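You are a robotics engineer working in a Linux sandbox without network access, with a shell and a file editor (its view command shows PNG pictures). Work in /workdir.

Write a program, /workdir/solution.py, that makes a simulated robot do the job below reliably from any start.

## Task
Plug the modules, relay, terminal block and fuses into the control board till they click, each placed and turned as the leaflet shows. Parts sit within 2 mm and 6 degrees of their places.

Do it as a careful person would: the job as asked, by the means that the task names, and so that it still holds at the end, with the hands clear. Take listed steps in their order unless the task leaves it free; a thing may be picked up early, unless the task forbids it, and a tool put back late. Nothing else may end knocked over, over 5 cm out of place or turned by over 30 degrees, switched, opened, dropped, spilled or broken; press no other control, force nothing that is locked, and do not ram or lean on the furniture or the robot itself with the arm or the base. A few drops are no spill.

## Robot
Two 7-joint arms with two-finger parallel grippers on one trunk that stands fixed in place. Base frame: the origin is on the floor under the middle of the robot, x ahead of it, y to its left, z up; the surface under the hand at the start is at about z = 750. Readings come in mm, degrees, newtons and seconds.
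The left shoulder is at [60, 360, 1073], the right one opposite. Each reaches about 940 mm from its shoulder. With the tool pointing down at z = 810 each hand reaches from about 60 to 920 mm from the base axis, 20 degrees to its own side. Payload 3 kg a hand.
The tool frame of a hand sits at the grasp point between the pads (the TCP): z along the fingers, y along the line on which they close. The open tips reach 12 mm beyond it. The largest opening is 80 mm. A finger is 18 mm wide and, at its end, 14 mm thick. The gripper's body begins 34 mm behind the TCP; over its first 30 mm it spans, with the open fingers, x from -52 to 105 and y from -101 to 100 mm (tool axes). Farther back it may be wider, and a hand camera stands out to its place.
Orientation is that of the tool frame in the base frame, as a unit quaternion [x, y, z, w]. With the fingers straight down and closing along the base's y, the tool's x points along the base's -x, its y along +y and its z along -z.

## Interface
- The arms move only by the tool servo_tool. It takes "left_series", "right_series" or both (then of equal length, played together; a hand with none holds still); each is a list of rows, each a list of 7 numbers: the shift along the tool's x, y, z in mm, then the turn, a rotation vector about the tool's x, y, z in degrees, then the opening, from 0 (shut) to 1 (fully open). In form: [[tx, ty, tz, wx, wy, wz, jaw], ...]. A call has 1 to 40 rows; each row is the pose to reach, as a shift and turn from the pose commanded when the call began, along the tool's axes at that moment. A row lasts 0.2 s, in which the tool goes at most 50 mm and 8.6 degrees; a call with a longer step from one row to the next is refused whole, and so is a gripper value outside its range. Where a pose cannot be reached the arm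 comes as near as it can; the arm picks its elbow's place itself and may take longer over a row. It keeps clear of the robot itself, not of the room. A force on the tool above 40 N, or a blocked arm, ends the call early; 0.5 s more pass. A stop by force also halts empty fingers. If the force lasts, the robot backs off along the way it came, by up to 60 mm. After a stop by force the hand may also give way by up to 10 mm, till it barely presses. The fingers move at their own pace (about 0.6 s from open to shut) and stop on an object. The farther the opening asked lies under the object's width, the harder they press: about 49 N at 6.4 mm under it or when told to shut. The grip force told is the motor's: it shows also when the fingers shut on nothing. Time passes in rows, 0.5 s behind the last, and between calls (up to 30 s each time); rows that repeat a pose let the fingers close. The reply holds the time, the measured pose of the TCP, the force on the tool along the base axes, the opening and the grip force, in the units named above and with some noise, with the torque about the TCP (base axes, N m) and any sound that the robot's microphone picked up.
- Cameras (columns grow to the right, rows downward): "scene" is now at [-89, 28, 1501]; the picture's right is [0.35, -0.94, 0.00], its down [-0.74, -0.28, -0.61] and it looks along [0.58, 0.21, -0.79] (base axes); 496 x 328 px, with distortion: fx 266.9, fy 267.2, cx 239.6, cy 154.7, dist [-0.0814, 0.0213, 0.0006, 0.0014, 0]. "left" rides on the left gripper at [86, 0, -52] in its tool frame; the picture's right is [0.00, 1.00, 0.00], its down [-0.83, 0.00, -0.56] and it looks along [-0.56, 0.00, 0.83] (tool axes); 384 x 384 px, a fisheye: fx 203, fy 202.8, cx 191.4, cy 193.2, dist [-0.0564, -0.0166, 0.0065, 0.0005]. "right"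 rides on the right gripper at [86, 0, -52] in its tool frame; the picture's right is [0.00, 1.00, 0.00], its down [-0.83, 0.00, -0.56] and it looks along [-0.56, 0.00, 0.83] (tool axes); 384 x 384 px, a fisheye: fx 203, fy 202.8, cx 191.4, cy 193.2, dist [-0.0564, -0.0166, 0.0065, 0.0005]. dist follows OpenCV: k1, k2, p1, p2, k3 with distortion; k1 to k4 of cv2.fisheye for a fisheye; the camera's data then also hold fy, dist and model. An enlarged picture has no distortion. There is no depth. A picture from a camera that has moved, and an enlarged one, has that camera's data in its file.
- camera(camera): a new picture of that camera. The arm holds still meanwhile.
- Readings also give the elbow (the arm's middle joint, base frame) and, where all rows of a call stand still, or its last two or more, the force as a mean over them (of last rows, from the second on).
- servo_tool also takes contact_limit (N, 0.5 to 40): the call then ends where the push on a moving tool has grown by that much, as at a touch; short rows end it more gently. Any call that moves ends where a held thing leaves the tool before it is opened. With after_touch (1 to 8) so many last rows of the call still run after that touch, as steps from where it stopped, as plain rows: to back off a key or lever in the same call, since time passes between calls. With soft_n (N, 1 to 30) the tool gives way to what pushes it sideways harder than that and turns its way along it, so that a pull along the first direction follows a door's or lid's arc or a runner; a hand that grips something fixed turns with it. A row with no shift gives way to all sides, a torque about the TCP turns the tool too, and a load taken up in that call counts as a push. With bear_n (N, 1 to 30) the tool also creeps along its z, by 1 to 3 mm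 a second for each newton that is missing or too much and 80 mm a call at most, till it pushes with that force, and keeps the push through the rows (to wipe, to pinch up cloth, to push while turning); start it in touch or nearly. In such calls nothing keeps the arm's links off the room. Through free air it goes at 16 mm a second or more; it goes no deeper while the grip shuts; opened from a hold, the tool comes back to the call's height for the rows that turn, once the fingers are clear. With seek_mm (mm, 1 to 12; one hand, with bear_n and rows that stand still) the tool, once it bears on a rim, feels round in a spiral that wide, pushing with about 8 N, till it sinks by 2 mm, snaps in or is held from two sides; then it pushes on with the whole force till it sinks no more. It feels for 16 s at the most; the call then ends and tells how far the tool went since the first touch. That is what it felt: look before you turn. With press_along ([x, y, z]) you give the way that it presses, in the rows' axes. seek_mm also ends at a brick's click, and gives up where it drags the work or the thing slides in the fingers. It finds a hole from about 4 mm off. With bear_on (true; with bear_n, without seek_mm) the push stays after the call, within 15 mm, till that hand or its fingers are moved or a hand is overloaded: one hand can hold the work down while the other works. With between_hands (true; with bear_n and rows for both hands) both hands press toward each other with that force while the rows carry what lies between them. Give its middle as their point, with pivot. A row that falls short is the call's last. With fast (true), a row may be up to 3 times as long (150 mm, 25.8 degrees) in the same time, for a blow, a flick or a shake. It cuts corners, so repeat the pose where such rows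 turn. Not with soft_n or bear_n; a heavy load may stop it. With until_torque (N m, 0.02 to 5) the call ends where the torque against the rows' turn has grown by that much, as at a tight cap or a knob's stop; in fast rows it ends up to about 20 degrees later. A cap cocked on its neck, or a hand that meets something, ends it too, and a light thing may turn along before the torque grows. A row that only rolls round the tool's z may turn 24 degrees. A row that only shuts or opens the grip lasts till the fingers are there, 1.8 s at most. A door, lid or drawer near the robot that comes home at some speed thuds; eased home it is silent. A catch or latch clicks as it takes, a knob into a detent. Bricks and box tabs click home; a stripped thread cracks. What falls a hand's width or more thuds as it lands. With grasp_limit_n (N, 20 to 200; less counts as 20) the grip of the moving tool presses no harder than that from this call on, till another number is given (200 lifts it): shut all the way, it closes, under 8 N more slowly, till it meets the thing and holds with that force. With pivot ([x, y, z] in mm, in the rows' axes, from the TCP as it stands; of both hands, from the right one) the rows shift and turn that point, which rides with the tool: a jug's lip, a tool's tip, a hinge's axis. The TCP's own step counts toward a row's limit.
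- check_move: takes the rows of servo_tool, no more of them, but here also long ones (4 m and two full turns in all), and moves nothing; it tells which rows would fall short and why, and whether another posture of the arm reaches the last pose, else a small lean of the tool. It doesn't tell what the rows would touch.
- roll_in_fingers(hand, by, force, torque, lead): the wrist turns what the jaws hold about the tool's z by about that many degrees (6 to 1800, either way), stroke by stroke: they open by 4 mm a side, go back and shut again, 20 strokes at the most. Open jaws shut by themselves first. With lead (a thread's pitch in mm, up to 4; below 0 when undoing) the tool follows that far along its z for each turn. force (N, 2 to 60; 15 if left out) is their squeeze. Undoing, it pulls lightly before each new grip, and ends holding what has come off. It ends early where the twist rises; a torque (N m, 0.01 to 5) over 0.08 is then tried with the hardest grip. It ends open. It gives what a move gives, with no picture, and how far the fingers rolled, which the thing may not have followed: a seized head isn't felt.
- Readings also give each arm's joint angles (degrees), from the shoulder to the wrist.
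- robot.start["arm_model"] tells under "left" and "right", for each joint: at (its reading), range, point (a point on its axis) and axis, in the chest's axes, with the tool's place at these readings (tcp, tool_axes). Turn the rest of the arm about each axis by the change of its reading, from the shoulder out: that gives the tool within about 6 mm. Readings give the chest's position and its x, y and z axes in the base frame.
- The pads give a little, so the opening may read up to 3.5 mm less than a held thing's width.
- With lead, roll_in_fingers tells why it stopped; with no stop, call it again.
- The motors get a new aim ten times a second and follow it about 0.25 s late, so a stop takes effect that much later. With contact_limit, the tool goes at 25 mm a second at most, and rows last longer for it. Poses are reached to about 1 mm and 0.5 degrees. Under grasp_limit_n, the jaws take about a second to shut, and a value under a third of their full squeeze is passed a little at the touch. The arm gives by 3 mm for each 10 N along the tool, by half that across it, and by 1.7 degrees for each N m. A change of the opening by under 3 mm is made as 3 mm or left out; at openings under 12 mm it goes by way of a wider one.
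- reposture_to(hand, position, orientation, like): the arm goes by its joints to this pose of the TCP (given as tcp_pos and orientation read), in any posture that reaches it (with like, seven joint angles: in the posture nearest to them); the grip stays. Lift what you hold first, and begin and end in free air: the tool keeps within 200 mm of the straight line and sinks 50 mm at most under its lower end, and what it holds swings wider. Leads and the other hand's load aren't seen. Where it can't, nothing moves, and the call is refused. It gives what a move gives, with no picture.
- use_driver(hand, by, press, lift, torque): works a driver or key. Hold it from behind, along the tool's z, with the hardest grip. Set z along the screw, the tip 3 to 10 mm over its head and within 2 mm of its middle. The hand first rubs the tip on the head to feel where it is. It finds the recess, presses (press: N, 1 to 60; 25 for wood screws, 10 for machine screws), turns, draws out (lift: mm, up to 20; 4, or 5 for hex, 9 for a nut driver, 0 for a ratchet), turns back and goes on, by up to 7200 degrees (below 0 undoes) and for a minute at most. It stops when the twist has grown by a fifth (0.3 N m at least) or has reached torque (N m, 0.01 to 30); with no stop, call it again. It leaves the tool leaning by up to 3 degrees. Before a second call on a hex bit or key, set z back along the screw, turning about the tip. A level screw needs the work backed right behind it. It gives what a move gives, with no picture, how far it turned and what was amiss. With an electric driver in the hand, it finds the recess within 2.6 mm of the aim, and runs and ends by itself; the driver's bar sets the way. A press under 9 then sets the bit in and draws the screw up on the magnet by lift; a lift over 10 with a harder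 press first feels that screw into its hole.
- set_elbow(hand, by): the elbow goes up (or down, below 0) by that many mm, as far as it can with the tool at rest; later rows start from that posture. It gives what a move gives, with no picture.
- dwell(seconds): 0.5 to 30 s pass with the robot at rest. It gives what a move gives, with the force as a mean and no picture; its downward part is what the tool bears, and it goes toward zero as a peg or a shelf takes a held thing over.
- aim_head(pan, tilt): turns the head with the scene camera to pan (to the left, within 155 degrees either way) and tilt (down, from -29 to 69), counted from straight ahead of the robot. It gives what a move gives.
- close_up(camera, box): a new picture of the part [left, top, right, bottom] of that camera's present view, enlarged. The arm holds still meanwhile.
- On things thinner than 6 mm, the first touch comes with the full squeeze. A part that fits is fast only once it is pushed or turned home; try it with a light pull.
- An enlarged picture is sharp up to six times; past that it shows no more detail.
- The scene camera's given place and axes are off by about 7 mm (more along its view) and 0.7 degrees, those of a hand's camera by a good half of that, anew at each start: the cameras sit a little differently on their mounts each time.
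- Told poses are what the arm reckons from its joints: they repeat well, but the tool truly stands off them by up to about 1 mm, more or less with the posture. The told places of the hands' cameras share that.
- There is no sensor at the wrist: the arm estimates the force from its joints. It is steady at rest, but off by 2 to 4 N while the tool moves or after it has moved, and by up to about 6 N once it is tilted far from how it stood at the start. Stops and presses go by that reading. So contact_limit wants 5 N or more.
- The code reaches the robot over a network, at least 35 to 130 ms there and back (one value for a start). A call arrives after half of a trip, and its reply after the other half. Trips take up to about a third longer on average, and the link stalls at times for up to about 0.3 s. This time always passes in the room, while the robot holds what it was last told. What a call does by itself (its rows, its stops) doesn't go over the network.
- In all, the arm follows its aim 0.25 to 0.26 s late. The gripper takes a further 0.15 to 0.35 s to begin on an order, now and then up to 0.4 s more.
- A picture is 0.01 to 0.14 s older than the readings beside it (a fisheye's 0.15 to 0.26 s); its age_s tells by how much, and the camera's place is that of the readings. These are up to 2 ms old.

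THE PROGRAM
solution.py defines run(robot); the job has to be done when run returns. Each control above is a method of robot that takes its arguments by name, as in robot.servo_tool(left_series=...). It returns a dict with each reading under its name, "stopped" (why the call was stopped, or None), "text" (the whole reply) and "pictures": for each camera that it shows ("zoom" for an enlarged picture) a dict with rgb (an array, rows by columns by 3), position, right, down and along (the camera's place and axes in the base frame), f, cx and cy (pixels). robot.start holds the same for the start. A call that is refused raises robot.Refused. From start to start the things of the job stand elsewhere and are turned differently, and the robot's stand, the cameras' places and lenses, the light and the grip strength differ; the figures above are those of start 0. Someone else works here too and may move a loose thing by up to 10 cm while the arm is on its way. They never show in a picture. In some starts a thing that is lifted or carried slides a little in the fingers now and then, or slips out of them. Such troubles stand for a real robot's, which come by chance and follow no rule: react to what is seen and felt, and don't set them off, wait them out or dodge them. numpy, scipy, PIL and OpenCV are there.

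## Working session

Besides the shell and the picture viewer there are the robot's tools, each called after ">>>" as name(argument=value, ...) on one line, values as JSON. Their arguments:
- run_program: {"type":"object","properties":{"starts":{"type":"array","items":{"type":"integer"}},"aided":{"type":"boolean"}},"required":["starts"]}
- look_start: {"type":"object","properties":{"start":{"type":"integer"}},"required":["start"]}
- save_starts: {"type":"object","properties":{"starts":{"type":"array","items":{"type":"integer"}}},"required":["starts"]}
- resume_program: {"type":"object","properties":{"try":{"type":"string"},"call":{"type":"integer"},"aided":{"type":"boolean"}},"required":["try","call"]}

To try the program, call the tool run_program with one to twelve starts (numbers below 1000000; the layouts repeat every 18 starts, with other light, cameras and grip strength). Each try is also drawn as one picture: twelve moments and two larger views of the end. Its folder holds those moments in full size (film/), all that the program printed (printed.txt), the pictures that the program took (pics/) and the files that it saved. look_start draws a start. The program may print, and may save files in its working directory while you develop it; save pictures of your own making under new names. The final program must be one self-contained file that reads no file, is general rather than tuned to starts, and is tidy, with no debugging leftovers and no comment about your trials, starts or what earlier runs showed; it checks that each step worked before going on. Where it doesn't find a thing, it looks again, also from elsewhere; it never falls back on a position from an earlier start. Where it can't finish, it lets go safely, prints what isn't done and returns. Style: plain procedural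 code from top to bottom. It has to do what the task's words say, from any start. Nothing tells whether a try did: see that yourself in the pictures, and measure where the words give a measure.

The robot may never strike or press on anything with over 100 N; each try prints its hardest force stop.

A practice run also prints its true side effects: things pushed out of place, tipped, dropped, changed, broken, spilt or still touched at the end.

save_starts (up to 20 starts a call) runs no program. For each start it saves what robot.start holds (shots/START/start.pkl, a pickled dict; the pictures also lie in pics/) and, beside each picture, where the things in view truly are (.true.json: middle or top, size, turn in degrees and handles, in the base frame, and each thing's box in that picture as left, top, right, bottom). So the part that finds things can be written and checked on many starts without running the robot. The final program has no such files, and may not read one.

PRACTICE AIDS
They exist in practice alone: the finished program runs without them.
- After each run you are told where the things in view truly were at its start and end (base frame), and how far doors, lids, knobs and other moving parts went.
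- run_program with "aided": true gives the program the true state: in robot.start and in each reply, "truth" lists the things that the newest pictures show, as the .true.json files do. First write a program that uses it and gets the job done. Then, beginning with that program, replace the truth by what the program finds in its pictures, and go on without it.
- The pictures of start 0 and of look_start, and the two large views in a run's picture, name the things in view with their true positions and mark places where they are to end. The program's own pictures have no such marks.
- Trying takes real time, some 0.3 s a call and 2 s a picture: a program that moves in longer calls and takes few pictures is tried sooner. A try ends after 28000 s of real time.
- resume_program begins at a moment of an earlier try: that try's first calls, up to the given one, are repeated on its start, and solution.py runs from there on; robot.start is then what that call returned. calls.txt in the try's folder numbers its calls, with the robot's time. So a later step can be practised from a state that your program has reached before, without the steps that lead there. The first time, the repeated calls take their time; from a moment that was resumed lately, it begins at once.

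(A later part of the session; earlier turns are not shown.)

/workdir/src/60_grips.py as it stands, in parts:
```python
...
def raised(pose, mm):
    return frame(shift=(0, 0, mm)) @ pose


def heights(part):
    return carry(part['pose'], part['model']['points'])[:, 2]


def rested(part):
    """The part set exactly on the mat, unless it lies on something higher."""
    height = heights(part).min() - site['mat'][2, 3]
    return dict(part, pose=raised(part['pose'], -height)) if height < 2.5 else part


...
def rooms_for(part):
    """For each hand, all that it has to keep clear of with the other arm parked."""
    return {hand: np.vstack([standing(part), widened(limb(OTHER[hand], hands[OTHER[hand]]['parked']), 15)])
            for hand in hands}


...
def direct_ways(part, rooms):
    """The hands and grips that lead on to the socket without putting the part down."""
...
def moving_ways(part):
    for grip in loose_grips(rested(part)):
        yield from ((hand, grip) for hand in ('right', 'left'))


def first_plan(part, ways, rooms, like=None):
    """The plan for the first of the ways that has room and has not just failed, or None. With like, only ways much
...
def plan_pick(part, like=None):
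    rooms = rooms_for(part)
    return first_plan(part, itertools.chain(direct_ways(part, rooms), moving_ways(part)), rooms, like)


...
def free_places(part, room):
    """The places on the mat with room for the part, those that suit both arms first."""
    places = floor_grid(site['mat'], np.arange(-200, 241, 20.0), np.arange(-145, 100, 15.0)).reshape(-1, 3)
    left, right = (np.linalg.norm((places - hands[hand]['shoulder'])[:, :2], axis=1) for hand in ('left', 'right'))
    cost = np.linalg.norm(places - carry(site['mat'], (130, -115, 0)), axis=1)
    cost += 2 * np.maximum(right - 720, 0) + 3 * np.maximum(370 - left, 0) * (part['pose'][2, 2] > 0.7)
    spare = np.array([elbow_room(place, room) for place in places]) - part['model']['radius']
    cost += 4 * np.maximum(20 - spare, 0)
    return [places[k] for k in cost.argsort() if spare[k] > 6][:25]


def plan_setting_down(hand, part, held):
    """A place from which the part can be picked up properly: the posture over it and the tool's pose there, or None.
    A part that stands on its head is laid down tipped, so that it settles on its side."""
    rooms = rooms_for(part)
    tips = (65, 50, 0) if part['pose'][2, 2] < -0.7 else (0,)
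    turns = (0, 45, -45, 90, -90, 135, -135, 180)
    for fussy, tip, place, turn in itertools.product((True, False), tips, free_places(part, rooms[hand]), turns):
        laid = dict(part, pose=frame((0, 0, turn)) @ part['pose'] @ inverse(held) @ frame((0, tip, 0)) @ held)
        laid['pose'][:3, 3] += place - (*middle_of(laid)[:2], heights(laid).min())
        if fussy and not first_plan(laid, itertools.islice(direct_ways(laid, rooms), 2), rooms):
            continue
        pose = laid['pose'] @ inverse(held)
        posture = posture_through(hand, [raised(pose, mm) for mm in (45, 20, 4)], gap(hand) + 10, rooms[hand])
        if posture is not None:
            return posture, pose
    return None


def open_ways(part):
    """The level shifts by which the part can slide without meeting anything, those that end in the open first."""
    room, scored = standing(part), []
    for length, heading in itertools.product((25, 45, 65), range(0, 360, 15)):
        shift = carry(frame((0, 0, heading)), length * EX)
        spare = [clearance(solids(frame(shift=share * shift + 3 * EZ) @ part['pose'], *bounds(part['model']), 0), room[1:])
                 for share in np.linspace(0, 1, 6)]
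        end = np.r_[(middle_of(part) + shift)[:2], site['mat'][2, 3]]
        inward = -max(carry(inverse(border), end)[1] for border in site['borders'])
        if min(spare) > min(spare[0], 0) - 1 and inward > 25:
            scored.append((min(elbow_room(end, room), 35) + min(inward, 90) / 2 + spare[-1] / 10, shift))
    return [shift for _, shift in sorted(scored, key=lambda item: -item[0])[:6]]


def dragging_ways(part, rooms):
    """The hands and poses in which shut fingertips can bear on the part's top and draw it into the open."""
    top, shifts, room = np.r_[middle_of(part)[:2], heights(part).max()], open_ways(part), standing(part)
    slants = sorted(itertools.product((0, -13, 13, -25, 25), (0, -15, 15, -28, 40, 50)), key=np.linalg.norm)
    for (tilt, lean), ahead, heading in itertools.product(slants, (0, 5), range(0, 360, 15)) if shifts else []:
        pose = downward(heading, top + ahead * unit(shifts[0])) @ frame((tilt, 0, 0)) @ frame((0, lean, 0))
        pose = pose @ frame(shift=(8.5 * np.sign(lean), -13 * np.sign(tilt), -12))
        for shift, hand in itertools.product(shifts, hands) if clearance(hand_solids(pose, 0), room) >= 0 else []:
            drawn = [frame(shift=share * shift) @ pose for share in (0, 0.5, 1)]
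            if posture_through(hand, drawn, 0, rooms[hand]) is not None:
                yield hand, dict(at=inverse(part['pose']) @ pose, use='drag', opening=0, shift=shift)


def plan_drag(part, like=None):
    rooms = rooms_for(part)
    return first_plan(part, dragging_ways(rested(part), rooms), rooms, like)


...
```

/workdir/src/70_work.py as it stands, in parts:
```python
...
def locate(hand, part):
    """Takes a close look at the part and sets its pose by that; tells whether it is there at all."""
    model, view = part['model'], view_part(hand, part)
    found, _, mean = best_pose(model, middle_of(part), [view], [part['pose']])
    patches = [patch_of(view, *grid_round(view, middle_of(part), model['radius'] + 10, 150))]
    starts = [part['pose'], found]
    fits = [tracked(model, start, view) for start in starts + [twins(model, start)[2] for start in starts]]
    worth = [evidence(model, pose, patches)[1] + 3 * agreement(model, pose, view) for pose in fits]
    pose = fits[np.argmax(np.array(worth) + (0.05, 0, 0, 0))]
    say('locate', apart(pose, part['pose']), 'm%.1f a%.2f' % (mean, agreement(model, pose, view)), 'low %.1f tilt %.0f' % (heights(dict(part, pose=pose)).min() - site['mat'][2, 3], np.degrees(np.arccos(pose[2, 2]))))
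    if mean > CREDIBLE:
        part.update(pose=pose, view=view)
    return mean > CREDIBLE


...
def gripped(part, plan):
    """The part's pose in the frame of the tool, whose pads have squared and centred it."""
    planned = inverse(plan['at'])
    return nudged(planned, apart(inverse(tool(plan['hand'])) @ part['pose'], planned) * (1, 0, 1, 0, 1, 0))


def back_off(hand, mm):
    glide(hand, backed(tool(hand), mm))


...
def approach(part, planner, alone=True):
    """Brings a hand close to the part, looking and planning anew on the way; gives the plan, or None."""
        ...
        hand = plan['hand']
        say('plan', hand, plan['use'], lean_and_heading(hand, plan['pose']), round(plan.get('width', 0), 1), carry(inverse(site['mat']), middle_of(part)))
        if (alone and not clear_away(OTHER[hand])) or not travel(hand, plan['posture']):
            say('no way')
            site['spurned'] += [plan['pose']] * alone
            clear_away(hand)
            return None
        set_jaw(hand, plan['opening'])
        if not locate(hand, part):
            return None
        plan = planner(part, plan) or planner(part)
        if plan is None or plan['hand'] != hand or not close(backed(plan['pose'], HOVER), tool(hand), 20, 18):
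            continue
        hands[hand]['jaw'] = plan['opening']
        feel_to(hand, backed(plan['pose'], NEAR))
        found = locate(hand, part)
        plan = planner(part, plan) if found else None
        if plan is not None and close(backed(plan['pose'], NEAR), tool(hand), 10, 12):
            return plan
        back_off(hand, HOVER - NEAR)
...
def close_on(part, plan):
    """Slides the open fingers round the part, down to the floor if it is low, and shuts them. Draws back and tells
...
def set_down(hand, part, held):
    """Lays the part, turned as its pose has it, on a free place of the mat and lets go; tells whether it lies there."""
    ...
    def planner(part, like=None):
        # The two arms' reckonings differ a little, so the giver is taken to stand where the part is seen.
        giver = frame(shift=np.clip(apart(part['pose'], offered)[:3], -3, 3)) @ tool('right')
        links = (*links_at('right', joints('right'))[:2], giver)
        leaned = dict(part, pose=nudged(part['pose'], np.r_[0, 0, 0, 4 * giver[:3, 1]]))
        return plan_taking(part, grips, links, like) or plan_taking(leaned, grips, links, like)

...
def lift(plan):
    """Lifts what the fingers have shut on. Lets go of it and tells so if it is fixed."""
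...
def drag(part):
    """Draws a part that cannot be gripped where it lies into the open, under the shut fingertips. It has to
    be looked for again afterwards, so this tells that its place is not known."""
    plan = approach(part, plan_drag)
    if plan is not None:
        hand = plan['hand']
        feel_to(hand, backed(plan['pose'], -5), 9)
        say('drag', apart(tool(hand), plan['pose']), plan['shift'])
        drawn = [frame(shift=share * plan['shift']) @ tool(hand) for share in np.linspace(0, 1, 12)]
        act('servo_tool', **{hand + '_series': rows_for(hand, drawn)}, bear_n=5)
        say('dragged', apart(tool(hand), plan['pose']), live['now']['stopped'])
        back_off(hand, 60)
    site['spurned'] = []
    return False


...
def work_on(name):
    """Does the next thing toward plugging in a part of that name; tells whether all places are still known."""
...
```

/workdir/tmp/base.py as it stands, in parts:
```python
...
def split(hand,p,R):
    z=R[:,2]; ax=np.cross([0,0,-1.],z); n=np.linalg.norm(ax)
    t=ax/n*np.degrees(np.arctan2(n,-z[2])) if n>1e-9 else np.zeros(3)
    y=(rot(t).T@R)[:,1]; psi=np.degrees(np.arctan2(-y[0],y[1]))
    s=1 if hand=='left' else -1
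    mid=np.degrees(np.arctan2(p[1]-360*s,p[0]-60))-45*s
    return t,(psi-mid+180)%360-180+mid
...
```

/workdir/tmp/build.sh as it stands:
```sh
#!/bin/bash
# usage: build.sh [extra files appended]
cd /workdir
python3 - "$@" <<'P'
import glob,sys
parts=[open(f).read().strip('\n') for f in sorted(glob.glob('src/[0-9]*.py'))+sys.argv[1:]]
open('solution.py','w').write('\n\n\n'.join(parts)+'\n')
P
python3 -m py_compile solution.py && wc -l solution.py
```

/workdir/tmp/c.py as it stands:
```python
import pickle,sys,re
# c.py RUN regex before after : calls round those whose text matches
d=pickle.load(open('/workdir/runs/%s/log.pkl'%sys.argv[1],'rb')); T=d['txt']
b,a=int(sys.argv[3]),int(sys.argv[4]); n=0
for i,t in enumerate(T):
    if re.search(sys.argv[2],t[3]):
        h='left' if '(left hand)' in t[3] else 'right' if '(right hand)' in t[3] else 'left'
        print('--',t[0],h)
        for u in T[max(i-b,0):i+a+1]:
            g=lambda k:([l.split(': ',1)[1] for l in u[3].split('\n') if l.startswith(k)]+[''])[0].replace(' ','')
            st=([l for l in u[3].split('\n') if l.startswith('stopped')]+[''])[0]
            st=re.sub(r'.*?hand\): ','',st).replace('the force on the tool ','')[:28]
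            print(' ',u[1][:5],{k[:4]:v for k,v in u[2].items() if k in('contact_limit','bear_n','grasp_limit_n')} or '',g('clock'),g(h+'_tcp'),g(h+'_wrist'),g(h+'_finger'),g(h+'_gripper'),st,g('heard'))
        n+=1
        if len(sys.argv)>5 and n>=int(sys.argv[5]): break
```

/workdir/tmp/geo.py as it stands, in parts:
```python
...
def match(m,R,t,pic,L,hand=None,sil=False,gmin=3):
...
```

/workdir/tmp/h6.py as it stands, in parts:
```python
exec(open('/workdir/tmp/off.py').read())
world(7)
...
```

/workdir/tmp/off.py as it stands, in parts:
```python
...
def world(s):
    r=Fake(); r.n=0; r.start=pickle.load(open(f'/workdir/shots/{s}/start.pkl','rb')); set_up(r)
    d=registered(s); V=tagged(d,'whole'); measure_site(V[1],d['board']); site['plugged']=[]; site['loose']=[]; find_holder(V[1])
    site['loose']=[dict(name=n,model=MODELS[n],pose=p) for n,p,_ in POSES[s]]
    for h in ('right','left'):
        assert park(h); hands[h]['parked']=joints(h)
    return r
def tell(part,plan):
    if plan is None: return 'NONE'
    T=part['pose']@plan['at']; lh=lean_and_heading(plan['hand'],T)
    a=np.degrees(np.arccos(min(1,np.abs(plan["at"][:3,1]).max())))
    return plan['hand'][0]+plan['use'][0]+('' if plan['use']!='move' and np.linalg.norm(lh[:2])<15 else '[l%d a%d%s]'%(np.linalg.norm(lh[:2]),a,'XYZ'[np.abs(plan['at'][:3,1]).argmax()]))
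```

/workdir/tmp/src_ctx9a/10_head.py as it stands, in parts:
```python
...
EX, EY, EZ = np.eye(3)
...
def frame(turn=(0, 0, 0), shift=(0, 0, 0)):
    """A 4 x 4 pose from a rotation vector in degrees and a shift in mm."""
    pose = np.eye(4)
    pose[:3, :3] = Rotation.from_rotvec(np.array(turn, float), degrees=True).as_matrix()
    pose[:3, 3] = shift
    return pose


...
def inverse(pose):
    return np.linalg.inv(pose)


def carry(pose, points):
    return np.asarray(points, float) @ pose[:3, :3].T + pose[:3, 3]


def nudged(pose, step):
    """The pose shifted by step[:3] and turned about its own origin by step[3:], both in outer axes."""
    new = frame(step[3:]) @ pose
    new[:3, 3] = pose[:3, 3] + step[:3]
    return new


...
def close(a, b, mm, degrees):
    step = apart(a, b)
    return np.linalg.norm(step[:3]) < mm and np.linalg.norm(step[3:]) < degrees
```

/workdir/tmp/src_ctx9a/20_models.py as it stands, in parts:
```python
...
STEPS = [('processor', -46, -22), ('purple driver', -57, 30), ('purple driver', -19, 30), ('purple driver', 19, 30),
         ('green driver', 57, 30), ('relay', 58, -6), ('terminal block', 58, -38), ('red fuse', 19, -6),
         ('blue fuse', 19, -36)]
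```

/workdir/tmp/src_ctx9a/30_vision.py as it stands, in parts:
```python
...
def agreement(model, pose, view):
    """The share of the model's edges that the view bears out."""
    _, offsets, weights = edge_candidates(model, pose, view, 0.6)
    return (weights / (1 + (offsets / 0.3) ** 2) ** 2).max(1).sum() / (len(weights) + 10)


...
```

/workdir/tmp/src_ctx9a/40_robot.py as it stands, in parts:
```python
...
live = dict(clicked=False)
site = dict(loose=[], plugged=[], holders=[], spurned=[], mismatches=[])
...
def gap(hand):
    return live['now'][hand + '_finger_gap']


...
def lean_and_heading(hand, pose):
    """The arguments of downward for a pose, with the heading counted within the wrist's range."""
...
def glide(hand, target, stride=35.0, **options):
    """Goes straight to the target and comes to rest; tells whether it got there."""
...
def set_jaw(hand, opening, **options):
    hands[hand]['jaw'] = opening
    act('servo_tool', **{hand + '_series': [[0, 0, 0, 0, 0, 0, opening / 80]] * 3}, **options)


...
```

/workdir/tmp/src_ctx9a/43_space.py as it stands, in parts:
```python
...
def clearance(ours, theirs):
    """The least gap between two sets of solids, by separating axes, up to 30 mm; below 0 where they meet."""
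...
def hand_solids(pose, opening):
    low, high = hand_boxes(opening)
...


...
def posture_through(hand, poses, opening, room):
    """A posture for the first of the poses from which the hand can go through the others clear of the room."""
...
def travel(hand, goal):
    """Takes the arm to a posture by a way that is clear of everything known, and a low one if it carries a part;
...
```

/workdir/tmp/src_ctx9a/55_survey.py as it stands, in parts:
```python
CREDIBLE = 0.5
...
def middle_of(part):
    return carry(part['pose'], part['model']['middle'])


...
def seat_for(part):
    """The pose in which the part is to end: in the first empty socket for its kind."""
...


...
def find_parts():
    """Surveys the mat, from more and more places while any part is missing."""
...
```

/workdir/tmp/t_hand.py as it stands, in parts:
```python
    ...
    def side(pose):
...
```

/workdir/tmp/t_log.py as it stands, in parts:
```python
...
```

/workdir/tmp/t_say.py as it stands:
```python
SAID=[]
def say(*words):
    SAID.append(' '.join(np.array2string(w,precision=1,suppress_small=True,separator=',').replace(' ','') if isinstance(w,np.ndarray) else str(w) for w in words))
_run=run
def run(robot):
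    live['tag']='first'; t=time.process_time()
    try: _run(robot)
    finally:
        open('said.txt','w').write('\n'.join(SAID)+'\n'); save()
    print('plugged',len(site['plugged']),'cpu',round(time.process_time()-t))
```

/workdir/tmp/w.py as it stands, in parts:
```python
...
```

```bash
cd /workdir && sed -i 's/if len(sys.argv)>5 and n>=int(sys.argv\[5\]): break/if n>=(int(sys.argv[5]) if len(sys.argv)>5 else 1): break/' tmp/c.py
python3 - <<'E'
import glob,re
out=[]
for f in sorted(glob.glob('runs/02[3-9]*/said.txt')+glob.glob('runs/03*/said.txt')):
    name=''
    for l in open(f):
        if l.startswith('====='): name=l[6:9]
        m=re.match(r'locate (\S+) m(\S+) a(\S+)',l)
        if m and float(m.group(2))<1.0 and float(m.group(3))>0.05:
            v=eval(m.group(1)); out.append('%s %s m%s a%s %.0f/%.0f'%(f.split('/')[1].replace('_start',':'),name,m.group(2),m.group(3),sum(x*x for x in v[:3])**.5,sum(x*x for x in v[3:])**.5))
print(len(out)); print(' | '.join(o for o in out if '032:32' not in o)[:2200])
E
```

```text
73
023:1 ter m-1.4 a0.14 12/103 | 023:11 gre m-1.7 a0.20 10/123 | 024:2 pur m0.4 a0.55 3/1 | 024:2 pur m0.5 a0.57 3/1 | 024:2 pur m0.4 a0.54 3/1 | 024:2 pur m0.5 a0.56 3/0 | 024:2 pur m0.7 a0.51 0/0 | 024:4 blu m0.8 a0.61 0/0 | 024:7 ter m0.9 a0.57 1/1 | 025:10 gre m-1.9 a0.07 21/139 | 025:10 gre m0.8 a0.64 3/1 | 025:10 gre m0.9 a0.57 1/0 | 025:10 gre m0.8 a0.62 1/0 | 025:15 rel m-1.4 a0.11 8/89 | 025:2 pur m0.4 a0.61 1/3 | 025:2 pur m0.6 a0.56 3/1 | 025:2 pur m0.7 a0.52 1/0 | 025:2 red m-0.2 a0.30 6/65 | 025:2 red m-0.8 a0.25 16/178 | 025:2 red m0.0 a0.37 1/1 | 025:2 red m0.8 a0.36 0/1 | 025:2 red m0.0 a0.27 1/176 | 025:2 red m0.4 a0.25 1/5 | 025:3 pur m-1.6 a0.09 13/112 | 026:13 pur m0.9 a0.66 3/1 | 026:13 pur m0.9 a0.56 0/0 | 026:16 gre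 m0.9 a0.55 1/0 | 026:2 pur m0.5 a0.59 1/0 | 026:2 pur m0.5 a0.56 2/1 | 026:2 pur m0.7 a0.50 1/0 | 026:2 rel m0.9 a0.57 1/2 | 026:6 pur m-1.1 a0.19 4/122 | 026:6 pur m-1.0 a0.15 5/56 | 026:6 pur m0.5 a0.38 0/1 | 026:6 pur m0.1 a0.13 11/162 | 026:6 pur m-0.3 a0.17 11/179 | 026:8 pur m0.8 a0.59 18/172 | 026:8 rel m0.1 a0.46 3/24 | 026:9 rel m0.9 a0.49 1/1 | 026:9 blu m0.8 a0.48 2/12 | 027:23 gre m0.9 a0.43 0/0 | 027:27 rel m0.7 a0.44 1/0 | 027:30 pur m-1.8 a0.07 12/109 | 027:30 ter m0.9 a0.62 1/1 | 027:35 pro m0.2 a0.36 19/179 | 027:35 ter m0.9 a0.65 1/0 | 032:20 pur m0.8 a0.66 1/1 | 032:20 pur m0.3 a0.52 0/1 | 032:20 pur m0.9 a0.63 2/0 | 032:20 pur m0.3 a0.57 0/0 | 032:20 pur m0.9 a0.63 1/1 | 032:20 pur m0.2 a0.52 0/0 | 032:20 pur m0.6 a0.58 1/0 | 032:20 pur m0.8 a0.54 0/0 | 032:28 gre m0.5 a0.57 1/0 | 032:28 gre m0.6 a0.51 0/0 | 032:29 pur m-1.8 a0.12 6/100 | 032:31 rel m0.8 a0.52 1/3 | 032:33 pro m0.8 a0.46 0/0 | 032:33 pro m0.9 a0.47 0/0
```

```bash
cd /workdir && python3 - <<'E'
p='/workdir/src/70_work.py'; s=open(p).read()
s=s.replace('''    """Takes a close look at the part and sets its pose by that; tells whether it is there at all."""''','''    """Takes a close look at the part and sets its pose by that; tells whether it is there at all. Under glare its
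    colours fail, and then its edges have to show it just where it was expected."""''')
s=s.replace('''    if mean > CREDIBLE:
        part.update(pose=pose, view=view)
    return mean > CREDIBLE
''','''    there = mean > CREDIBLE or (agreement(model, pose, view) > 0.38 and close(pose, part['pose'], 5, 10))
    if there:
        part.update(pose=pose, view=view)
    return there
''')
s=s.replace('''        if not locate(hand, part):
            return None
        plan = planner(part, plan) or planner(part)''','''        if not locate(hand, part):
            site['spurned'] += [plan['pose']] * alone
            return None
        plan = planner(part, plan) or planner(part)''')
open(p,'w').write(s)
p='/workdir/src/60_grips.py'; s=open(p).read()
a=s.index('def plan_setting_down'); b=s.index('def open_ways')
s=s[:a]+'''def handy(part, rooms):
    """Whether the part could be taken straight on toward its socket, even if it lay a little otherwise."""
    variants = (dict(part, pose=nudged(part['pose'], np.array([mm, 0, 0, 0, 0, mm]))) for mm in (0, -5, 5))
    return all(first_plan(variant, itertools.islice(direct_ways(variant, rooms), 2), rooms) for variant in variants)


def plan_setting_down(hand, part, held):
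    """A new place from which the part can be picked up properly: the posture over it and the tool's pose there, or
    None. A part that stands on its head is laid down tipped, so that it settles on its side."""
    rooms = rooms_for(part)
    tips = (65, 50, 0) if part['pose'][2, 2] < -0.7 else (0,)
    turns = (0, 45, -45, 90, -90, 135, -135, 180)
    for fussy, tip, place, turn in itertools.product((True, False), tips, free_places(part, rooms[hand]), turns):
        laid = dict(part, pose=frame((0, 0, turn)) @ part['pose'] @ inverse(held) @ frame((0, tip, 0)) @ held)
        laid['pose'][:3, 3] += place - (*middle_of(laid)[:2], heights(laid).min())
        pose = laid['pose'] @ inverse(held)
        if close(laid['pose'], part['pose'], 40, 30) or (fussy and not handy(laid, rooms)):
            continue
        posture = posture_through(hand, [raised(pose, mm) for mm in (45, 20, 4)], gap(hand) + 10, rooms[hand])
        if posture is not None:
            return posture, pose
    return None


'''+s[b:]
s=s.replace('''    """The places on the mat with room for the part, those that suit both arms first."""''','''    """The places on the mat with room for the part, first those that suit both arms and are far from its edges."""''')
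s=s.replace('''    cost += 4 * np.maximum(20 - spare, 0)
''','''    inward = -np.max([carry(inverse(border), places)[:, 1] for border in site['borders'][1:]], axis=0)
    cost += 4 * np.maximum(20 - spare, 0) + 3 * np.maximum(65 - inward, 0)
''')
s=s.replace('''    """The hands and poses in which shut fingertips can bear on the part's top and draw it into the open."""''','''    """The hands and poses in which a fingertip can bear on the part's top and draw it into the open. The jaws are
    ajar, so that nothing gets wedged between them."""''')
s=s.replace('''        pose = pose @ frame(shift=(8.5 * np.sign(lean), -13 * np.sign(tilt), -12))
        for shift, hand in itertools.product(shifts, hands) if clearance(hand_solids(pose, 0), room) >= 0 else []:''','''        pose = pose @ frame(shift=(8.5 * np.sign(lean), -15 * np.sign(tilt) if tilt else 9, -12))
        for shift, hand in itertools.product(shifts, hands) if clearance(hand_solids(pose, 4), room) >= 0 else []:''')
s=s.replace("if posture_through(hand, drawn, 0, rooms[hand]) is not None:","if posture_through(hand, drawn, 4, rooms[hand]) is not None:").replace("use='drag', opening=0,","use='drag', opening=4,")
open(p,'w').write(s)
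p='/workdir/src/70_work.py'; s=open(p).read()
s=s.replace('''into the open, under the shut fingertips. It has to
    be looked for again afterwards,''','''into the open, under a fingertip. It has to be looked for
    again afterwards,''')
open(p,'w').write(s)
E
tmp/build.sh tmp/t_log.py tmp/t_say.py
cat > tmp/h7.py <<'E'
exec(open('/workdir/tmp/off.py').read())
def job(s):
    world(s); out=[]
    order=sorted(site['loose'],key=lambda p:[n for n,_,_ in STEPS].index(p['name']))
    for p in order:
        t=time.process_time(); a=plan_pick(p)
        if a is None: d=plan_drag(p); out.append(p['name'][:3]+':'+(tell(p,d)[:2] if d else 'NODRAG'))
        site['loose']=[o for o in site['loose'] if o is not p]
        if a is not None and a['use']=='move':
            held=inverse(a['at']); r=plan_setting_down(a['hand'],p,held)
            if r is None: out.append(p['name'][:3]+':NONE')
            else:
                laid=dict(p,pose=r[1]@held); xy=carry(inverse(site['mat']),middle_of(laid))
                ok=handy(laid,rooms_for(laid))
                if not ok or np.hypot(xy[0]-130,xy[1]+115)>35 or time.process_time()-t>15: out.append('%s:%d,%d%s %.0fs'%(p['name'][:3],xy[0],xy[1],'' if ok else '!',time.process_time()-t))
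        site['plugged'].append(dict(p,pose=seat_for(p)))
    return s,out
with Pool(2) as p:
    for s,o in p.map(job,range(18),1): print(s,' | '.join(o))
E
time python3 tmp/h7.py
```

```text
1903 solution.py
0 ter:NONE
1 blu:140,-115! 1s
2 
3 pur:220,-130 1s | pur:219,-130 2s | gre:220,-129 1s | ter:220,-130 1s | blu:200,-115 1s
4 rel:140,-115! 1s
5 
6 
7 pur:NONE | red:NODRAG
8 
9 
10 pur:179,-115 1s | pur:NONE | gre:179,-115 1s | rel:179,-115 1s | ter:179,-115 1s | red:179,-115 1s
11 blu:ld
12 
13 
14 
15 pro:219,-100 2s | pur:200,-100 3s | gre:200,-100 4s
16 
17 pur:179,-100 1s | pur:199,-100 1s
real	0m56.907s
user	1m49.725s
sys	0m0.449s
```

```bash
cd /workdir && cat > tmp/t_flip.py <<'E'
def tumble(part):
    def ways(part):
        for hand,grip in moving_ways(part):
            T=part['pose']@grip['at']
            if abs(grip['at'][0,1])>0.95 and 28<np.linalg.norm(lean_and_heading(hand,T)[:2])<35 and T[2,0]<0: yield hand,grip
    plan=approach(part,lambda part,like=None: first_plan(part,ways(rested(part)),rooms_for(part),like))
    if plan is None or not close_on(part,plan): return
    held=gripped(part,plan); hand=plan['hand']; lift(plan); site['loose']=[o for o in site['loose'] if o is not part]
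    rooms=rooms_for(part)
    for tip,place,turn in itertools.product((105,95,85,-105,-95,-85),free_places(part,rooms[hand])[:6],range(0,360,45)):
        laid=dict(part,pose=frame((0,0,turn))@part['pose']@inverse(held)@frame((0,tip,0))@held)
        laid['pose'][:3,3]+=place+18*EZ-(*middle_of(laid)[:2],heights(laid).min())
        pose=laid['pose']@inverse(held)
        if -pose[2,2]<0.3: continue
        posture=posture_through(hand,[raised(pose,mm) for mm in (45,20,0)],gap(hand)+10,rooms[hand])
        if posture is not None and travel(hand,posture):
            glide(hand,pose); set_jaw(hand,gap(hand)+14); back_off(hand,50); say('tumbled',tip); return
    set_down(hand,part,held)
def assemble():
    find_parts()
    for k in range(2):
        part=[p for p in site['loose'] if p['name']=='processor'][0]
        say('tilt',round(np.degrees(np.arccos(part['pose'][2,2]))))
        if part['pose'][2,2]<-0.7: break
        tumble(part); find_parts()
    for _ in range(8):
        live['tag']='0 processor'; say('=====','processor',round(live['now']['clock']))
        if not work_on('processor'): find_parts()
        if site['plugged']: break
E
tmp/build.sh tmp/t_log.py tmp/t_say.py tmp/t_flip.py
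```

```text
1934 solution.py
```

>>> run_program(starts=[1,4])

```text
start 1: the program ran to its end; ended at 171 s after 157 calls; force stops 1, the hardest at 40 N; side effects: none; picture: runs/033_start1/film.png
truly, at the start (base frame, mm): purple driver module middle [601.0, 395.0, 759.0], turned -22.0 degrees; purple driver module middle [519.0, 494.0, 759.0], turned 93.0 degrees; purple driver module middle [527.0, 37.0, 759.0], turned -86.0 degrees; green driver module middle [776.0, 72.0, 759.0], turned -172.0 degrees; processor module middle [535.0, 160.0, 760.0], turned 92.0 degrees; red blade fuse middle [547.0, 395.0, 754.0], turned 175.0 degrees; blue blade fuse middle [711.0, 176.0, 760.0], turned -154.0 degrees; orange relay middle [578.0, 79.0, 760.0], turned 167.0 degrees; terminal block middle [588.0, 271.0, 758.0], turned -119.0 degrees; glue bottle cap middle [670.0, -170.0, 901.0], turned -90.0 degrees; glue bottle middle [670.0, -170.0, 821.0], turned -90.0 degrees; parts holder middle [687.0, 90.0, 759.0], turned -90.0 degrees
truly, at the end (base frame, mm): purple driver module middle [601.0, 395.0, 759.0], turned -22.0 degrees; purple driver module middle [519.0, 494.0, 759.0], turned 93.0 degrees; purple driver module middle [527.0, 37.0, 759.0], turned -86.0 degrees; green driver module middle [776.0, 72.0, 759.0], turned -172.0 degrees; processor module middle [675.0, 327.0, 780.0], turned -90.0 degrees; red blade fuse middle [547.0, 395.0, 754.0], turned 175.0 degrees; blue blade fuse middle [711.0, 176.0, 760.0], turned -154.0 degrees; orange relay middle [578.0, 79.0, 760.0], turned 167.0 degrees; terminal block middle [588.0, 271.0, 758.0], turned -119.0 degrees; glue bottle cap middle [670.0, -170.0, 901.0],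 turned -90.0 degrees; glue bottle middle [670.0, -170.0, 821.0], turned -90.0 degrees
Not plugged in: purple driver, purple driver, purple driver, green driver, relay, terminal block, red fuse, blue fuse
plugged 1 cpu 75

start 4: the program ran to its end; ended at 153 s after 146 calls; force stops 0; side effects: none; picture: runs/033_start4/film.png
truly, at the start (base frame, mm): purple driver module middle [407.0, 190.0, 759.0], turned 77.0 degrees; purple driver module middle [589.0, 449.0, 759.0], turned -172.0 degrees; purple driver module middle [385.0, 91.0, 759.0], turned -105.0 degrees; green driver module middle [445.0, 97.0, 759.0], turned -104.0 degrees; processor module middle [457.0, 380.0, 760.0], turned 47.0 degrees; red blade fuse middle [386.0, 249.0, 754.0], turned 48.0 degrees; blue blade fuse middle [403.0, 306.0, 754.0], turned -74.0 degrees; orange relay middle [448.0, 147.0, 760.0], turned -88.0 degrees; terminal block middle [624.0, 142.0, 758.0], turned 30.0 degrees; glue bottle cap middle [520.0, -120.0, 901.0], turned -90.0 degrees; glue bottle middle [520.0, -120.0, 821.0], turned -90.0 degrees; parts holder middle [537.0, 140.0, 759.0], turned -90.0 degrees
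truly, at the end (base frame, mm): purple driver module middle [407.0, 190.0, 759.0], turned 77.0 degrees; purple driver module middle [589.0, 449.0, 759.0], turned -172.0 degrees; purple driver module middle [385.0, 91.0, 759.0], turned -105.0 degrees; green driver module middle [445.0, 97.0, 759.0], turned -104.0 degrees; processor module middle [525.0, 377.0, 780.0], turned -90.0 degrees; red blade fuse middle [386.0, 249.0, 754.0], turned 48.0 degrees; blue blade fuse middle [403.0, 306.0, 754.0], turned -74.0 degrees; orange relay middle [448.0, 147.0, 760.0], turned -88.0 degrees; terminal block middle [624.0, 142.0, 758.0], turned 30.0 degrees; glue bottle cap middle [520.0, -120.0, 901.0], turned -90.0 degrees; glue bottle middle [520.0, -120.0, 821.0], turned -90.0 degrees
Not plugged in: purple driver, purple driver, purple driver, green driver, relay, terminal block, red fuse, blue fuse
plugged 1 cpu 74
```

```bash
cd /workdir; ls runs | tail -5; cut -c1-140 runs/033_start1/said.txt | head -80; cat tmp/t_flip.py
```

```text
032_start32
032_start33
032_start43
033_start1
033_start4
board cost 1.29
survey 2 ['pr', 'te', 're', 'pu', 're', 'gr', 'pu', 'pu', 'bl']
tilt 1
no plan
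survey 2 ['pr', 'te', 're', 'pu', 're', 'gr', 'pu', 'pu', 'bl']
tilt 2
no plan
survey 2 ['pr', 'te', 're', 'pu', 're', 'gr', 'pu', 'pu', 'bl']
===== processor 89
plan left plug [1.2,0.1,0.,92.2] 18.3 [120.3,-162.7,7.7]
locate [-1.6,-0.,1.1,-1.7,-0.2,0.1] m1.9 a0.69 low 0.7 tilt 1
locate [-0.1,-0.2,0.3,0.2,-0.4,0.1] m1.7 a0.61 low 1.1 tilt 1
down [-0.4,0.4,0.3,0.2,0.1,-0.]  None
gap 17.5 18.3
held [-0.2,-0.1,0.3,-0.6,0.1,-0.6] a0.48 0
board [0.1,-0.2,0.4,-0.1,-0.5,-0.] 0.69
felt [-0.,0.3,5.8,-0.3,0.2,-0.1]
sought [-0.3,0.4,5.5,-0.2,-0.8,-0.] True [-0.4, 0.1, -0.3]
press [-2.2,0.6,3.4] [-0.3,0.,5.6] False None
press [-5.2,0.8,9.6] [-0.2,0.,5.5] False None
press [-8.,1.,15.7] [-0.2,-0.1,5.4] False None
press [-5.9,-0.3,18.5] [-0.3,-0.1,5.3] False None
press [-3.7,-1.2,19.1] [-0.4,-0.4,3.8] False None
press [-2.5,-0.9,21.7] [-0.5,-0.4,3.6] False None
press [0.8,0.4,-1.6] [-0.2,-0.3,0.1] True stop
seek [0.1,0.1,0.1,-0.2,-1.4,0.] True
locate [0.1,-0.1,0.7,0.5,-0.1,-0.] m1.6 a0.66 low 20.8 tilt 1
def tumble(part):
    def ways(part):
        for hand,grip in moving_ways(part):
            T=part['pose']@grip['at']
            if abs(grip['at'][0,1])>0.95 and 28<np.linalg.norm(lean_and_heading(hand,T)[:2])<35 and T[2,0]<0: yield hand,grip
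    plan=approach(part,lambda part,like=None: first_plan(part,ways(rested(part)),rooms_for(part),like))
    if plan is None or not close_on(part,plan): return
    held=gripped(part,plan); hand=plan['hand']; lift(plan); site['loose']=[o for o in site['loose'] if o is not part]
    rooms=rooms_for(part)
    for tip,place,turn in itertools.product((105,95,85,-105,-95,-85),free_places(part,rooms[hand])[:6],range(0,360,45)):
        laid=dict(part,pose=frame((0,0,turn))@part['pose']@inverse(held)@frame((0,tip,0))@held)
        laid['pose'][:3,3]+=place+18*EZ-(*middle_of(laid)[:2],heights(laid).min())
        pose=laid['pose']@inverse(held)
        if -pose[2,2]<0.3: continue
        posture=posture_through(hand,[raised(pose,mm) for mm in (45,20,0)],gap(hand)+10,rooms[hand])
        if posture is not None and travel(hand,posture):
            glide(hand,pose); set_jaw(hand,gap(hand)+14); back_off(hand,50); say('tumbled',tip); return
    set_down(hand,part,held)
def assemble():
    find_parts()
    for k in range(2):
        part=[p for p in site['loose'] if p['name']=='processor'][0]
        say('tilt',round(np.degrees(np.arccos(part['pose'][2,2]))))
        if part['pose'][2,2]<-0.7: break
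        tumble(part); find_parts()
    for _ in range(8):
        live['tag']='0 processor'; say('=====','processor',round(live['now']['clock']))
        if not work_on('processor'): find_parts()
        if site['plugged']: break
```

```bash
cd /workdir; wc -l src/*.py; cat tmp/build.sh tmp/t_log.py tmp/t_say.py
```

```text
   54 src/10_head.py
  140 src/20_models.py
  217 src/30_vision.py
  109 src/35_search.py
  114 src/40_robot.py
   39 src/42_arm.py
  178 src/43_space.py
   47 src/45_calib.py
   90 src/50_room.py
  142 src/55_survey.py
  247 src/60_grips.py
  441 src/70_work.py
   34 src/90_run.py
 1852 total
#!/bin/bash
# usage: build.sh [extra files appended]
cd /workdir
python3 - "$@" <<'P'
import glob,sys
parts=[open(f).read().strip('\n') for f in sorted(glob.glob('src/[0-9]*.py'))+sys.argv[1:]]
open('solution.py','w').write('\n\n\n'.join(parts)+'\n')
P
python3 -m py_compile solution.py && wc -l solution.py
import pickle, time
LOG, TXT = [], []
_view_of, _act = view_of, act
def view_of(hand, picture):
    v = _view_of(hand, picture)
    if picture is not hands[hand]['lens'] or not LOG:
        LOG.append(dict({k: v[k] for k in ('f', 'centre', 'tool', 'screens', 'dist') if k in v}, hand=hand, tag=live.get('tag'), raw=picture['rgb'], gain=hands[hand]['gain'],
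                        mount=hands[hand]['mount'], fix=hands[hand]['fix'], gap=gap(hand), clock=live['now']['clock']))
    return v
def act(control, **kw):
    r = _act(control, **kw); TXT.append((live.get('tag'), control, {k: v for k, v in kw.items() if 'series' not in k}, r['text'])); return r
def save(**extra):
    keep = {k: ([{a: b for a, b in p.items() if a != 'model'} for p in v] if k in ('loose', 'plugged') else v) for k, v in site.items()}
    pickle.dump(dict(log=LOG, txt=TXT, site=keep, **extra), open('log.pkl', 'wb'))
np.set_printoptions(precision=2, suppress=True, linewidth=170)
SAID=[]
def say(*words):
    SAID.append(' '.join(np.array2string(w,precision=1,suppress_small=True,separator=',').replace(' ','') if isinstance(w,np.ndarray) else str(w) for w in words))
_run=run
def run(robot):
    live['tag']='first'; t=time.process_time()
    try: _run(robot)
    finally:
        open('said.txt','w').write('\n'.join(SAID)+'\n'); save()
    print('plugged',len(site['plugged']),'cpu',round(time.process_time()-t))
```

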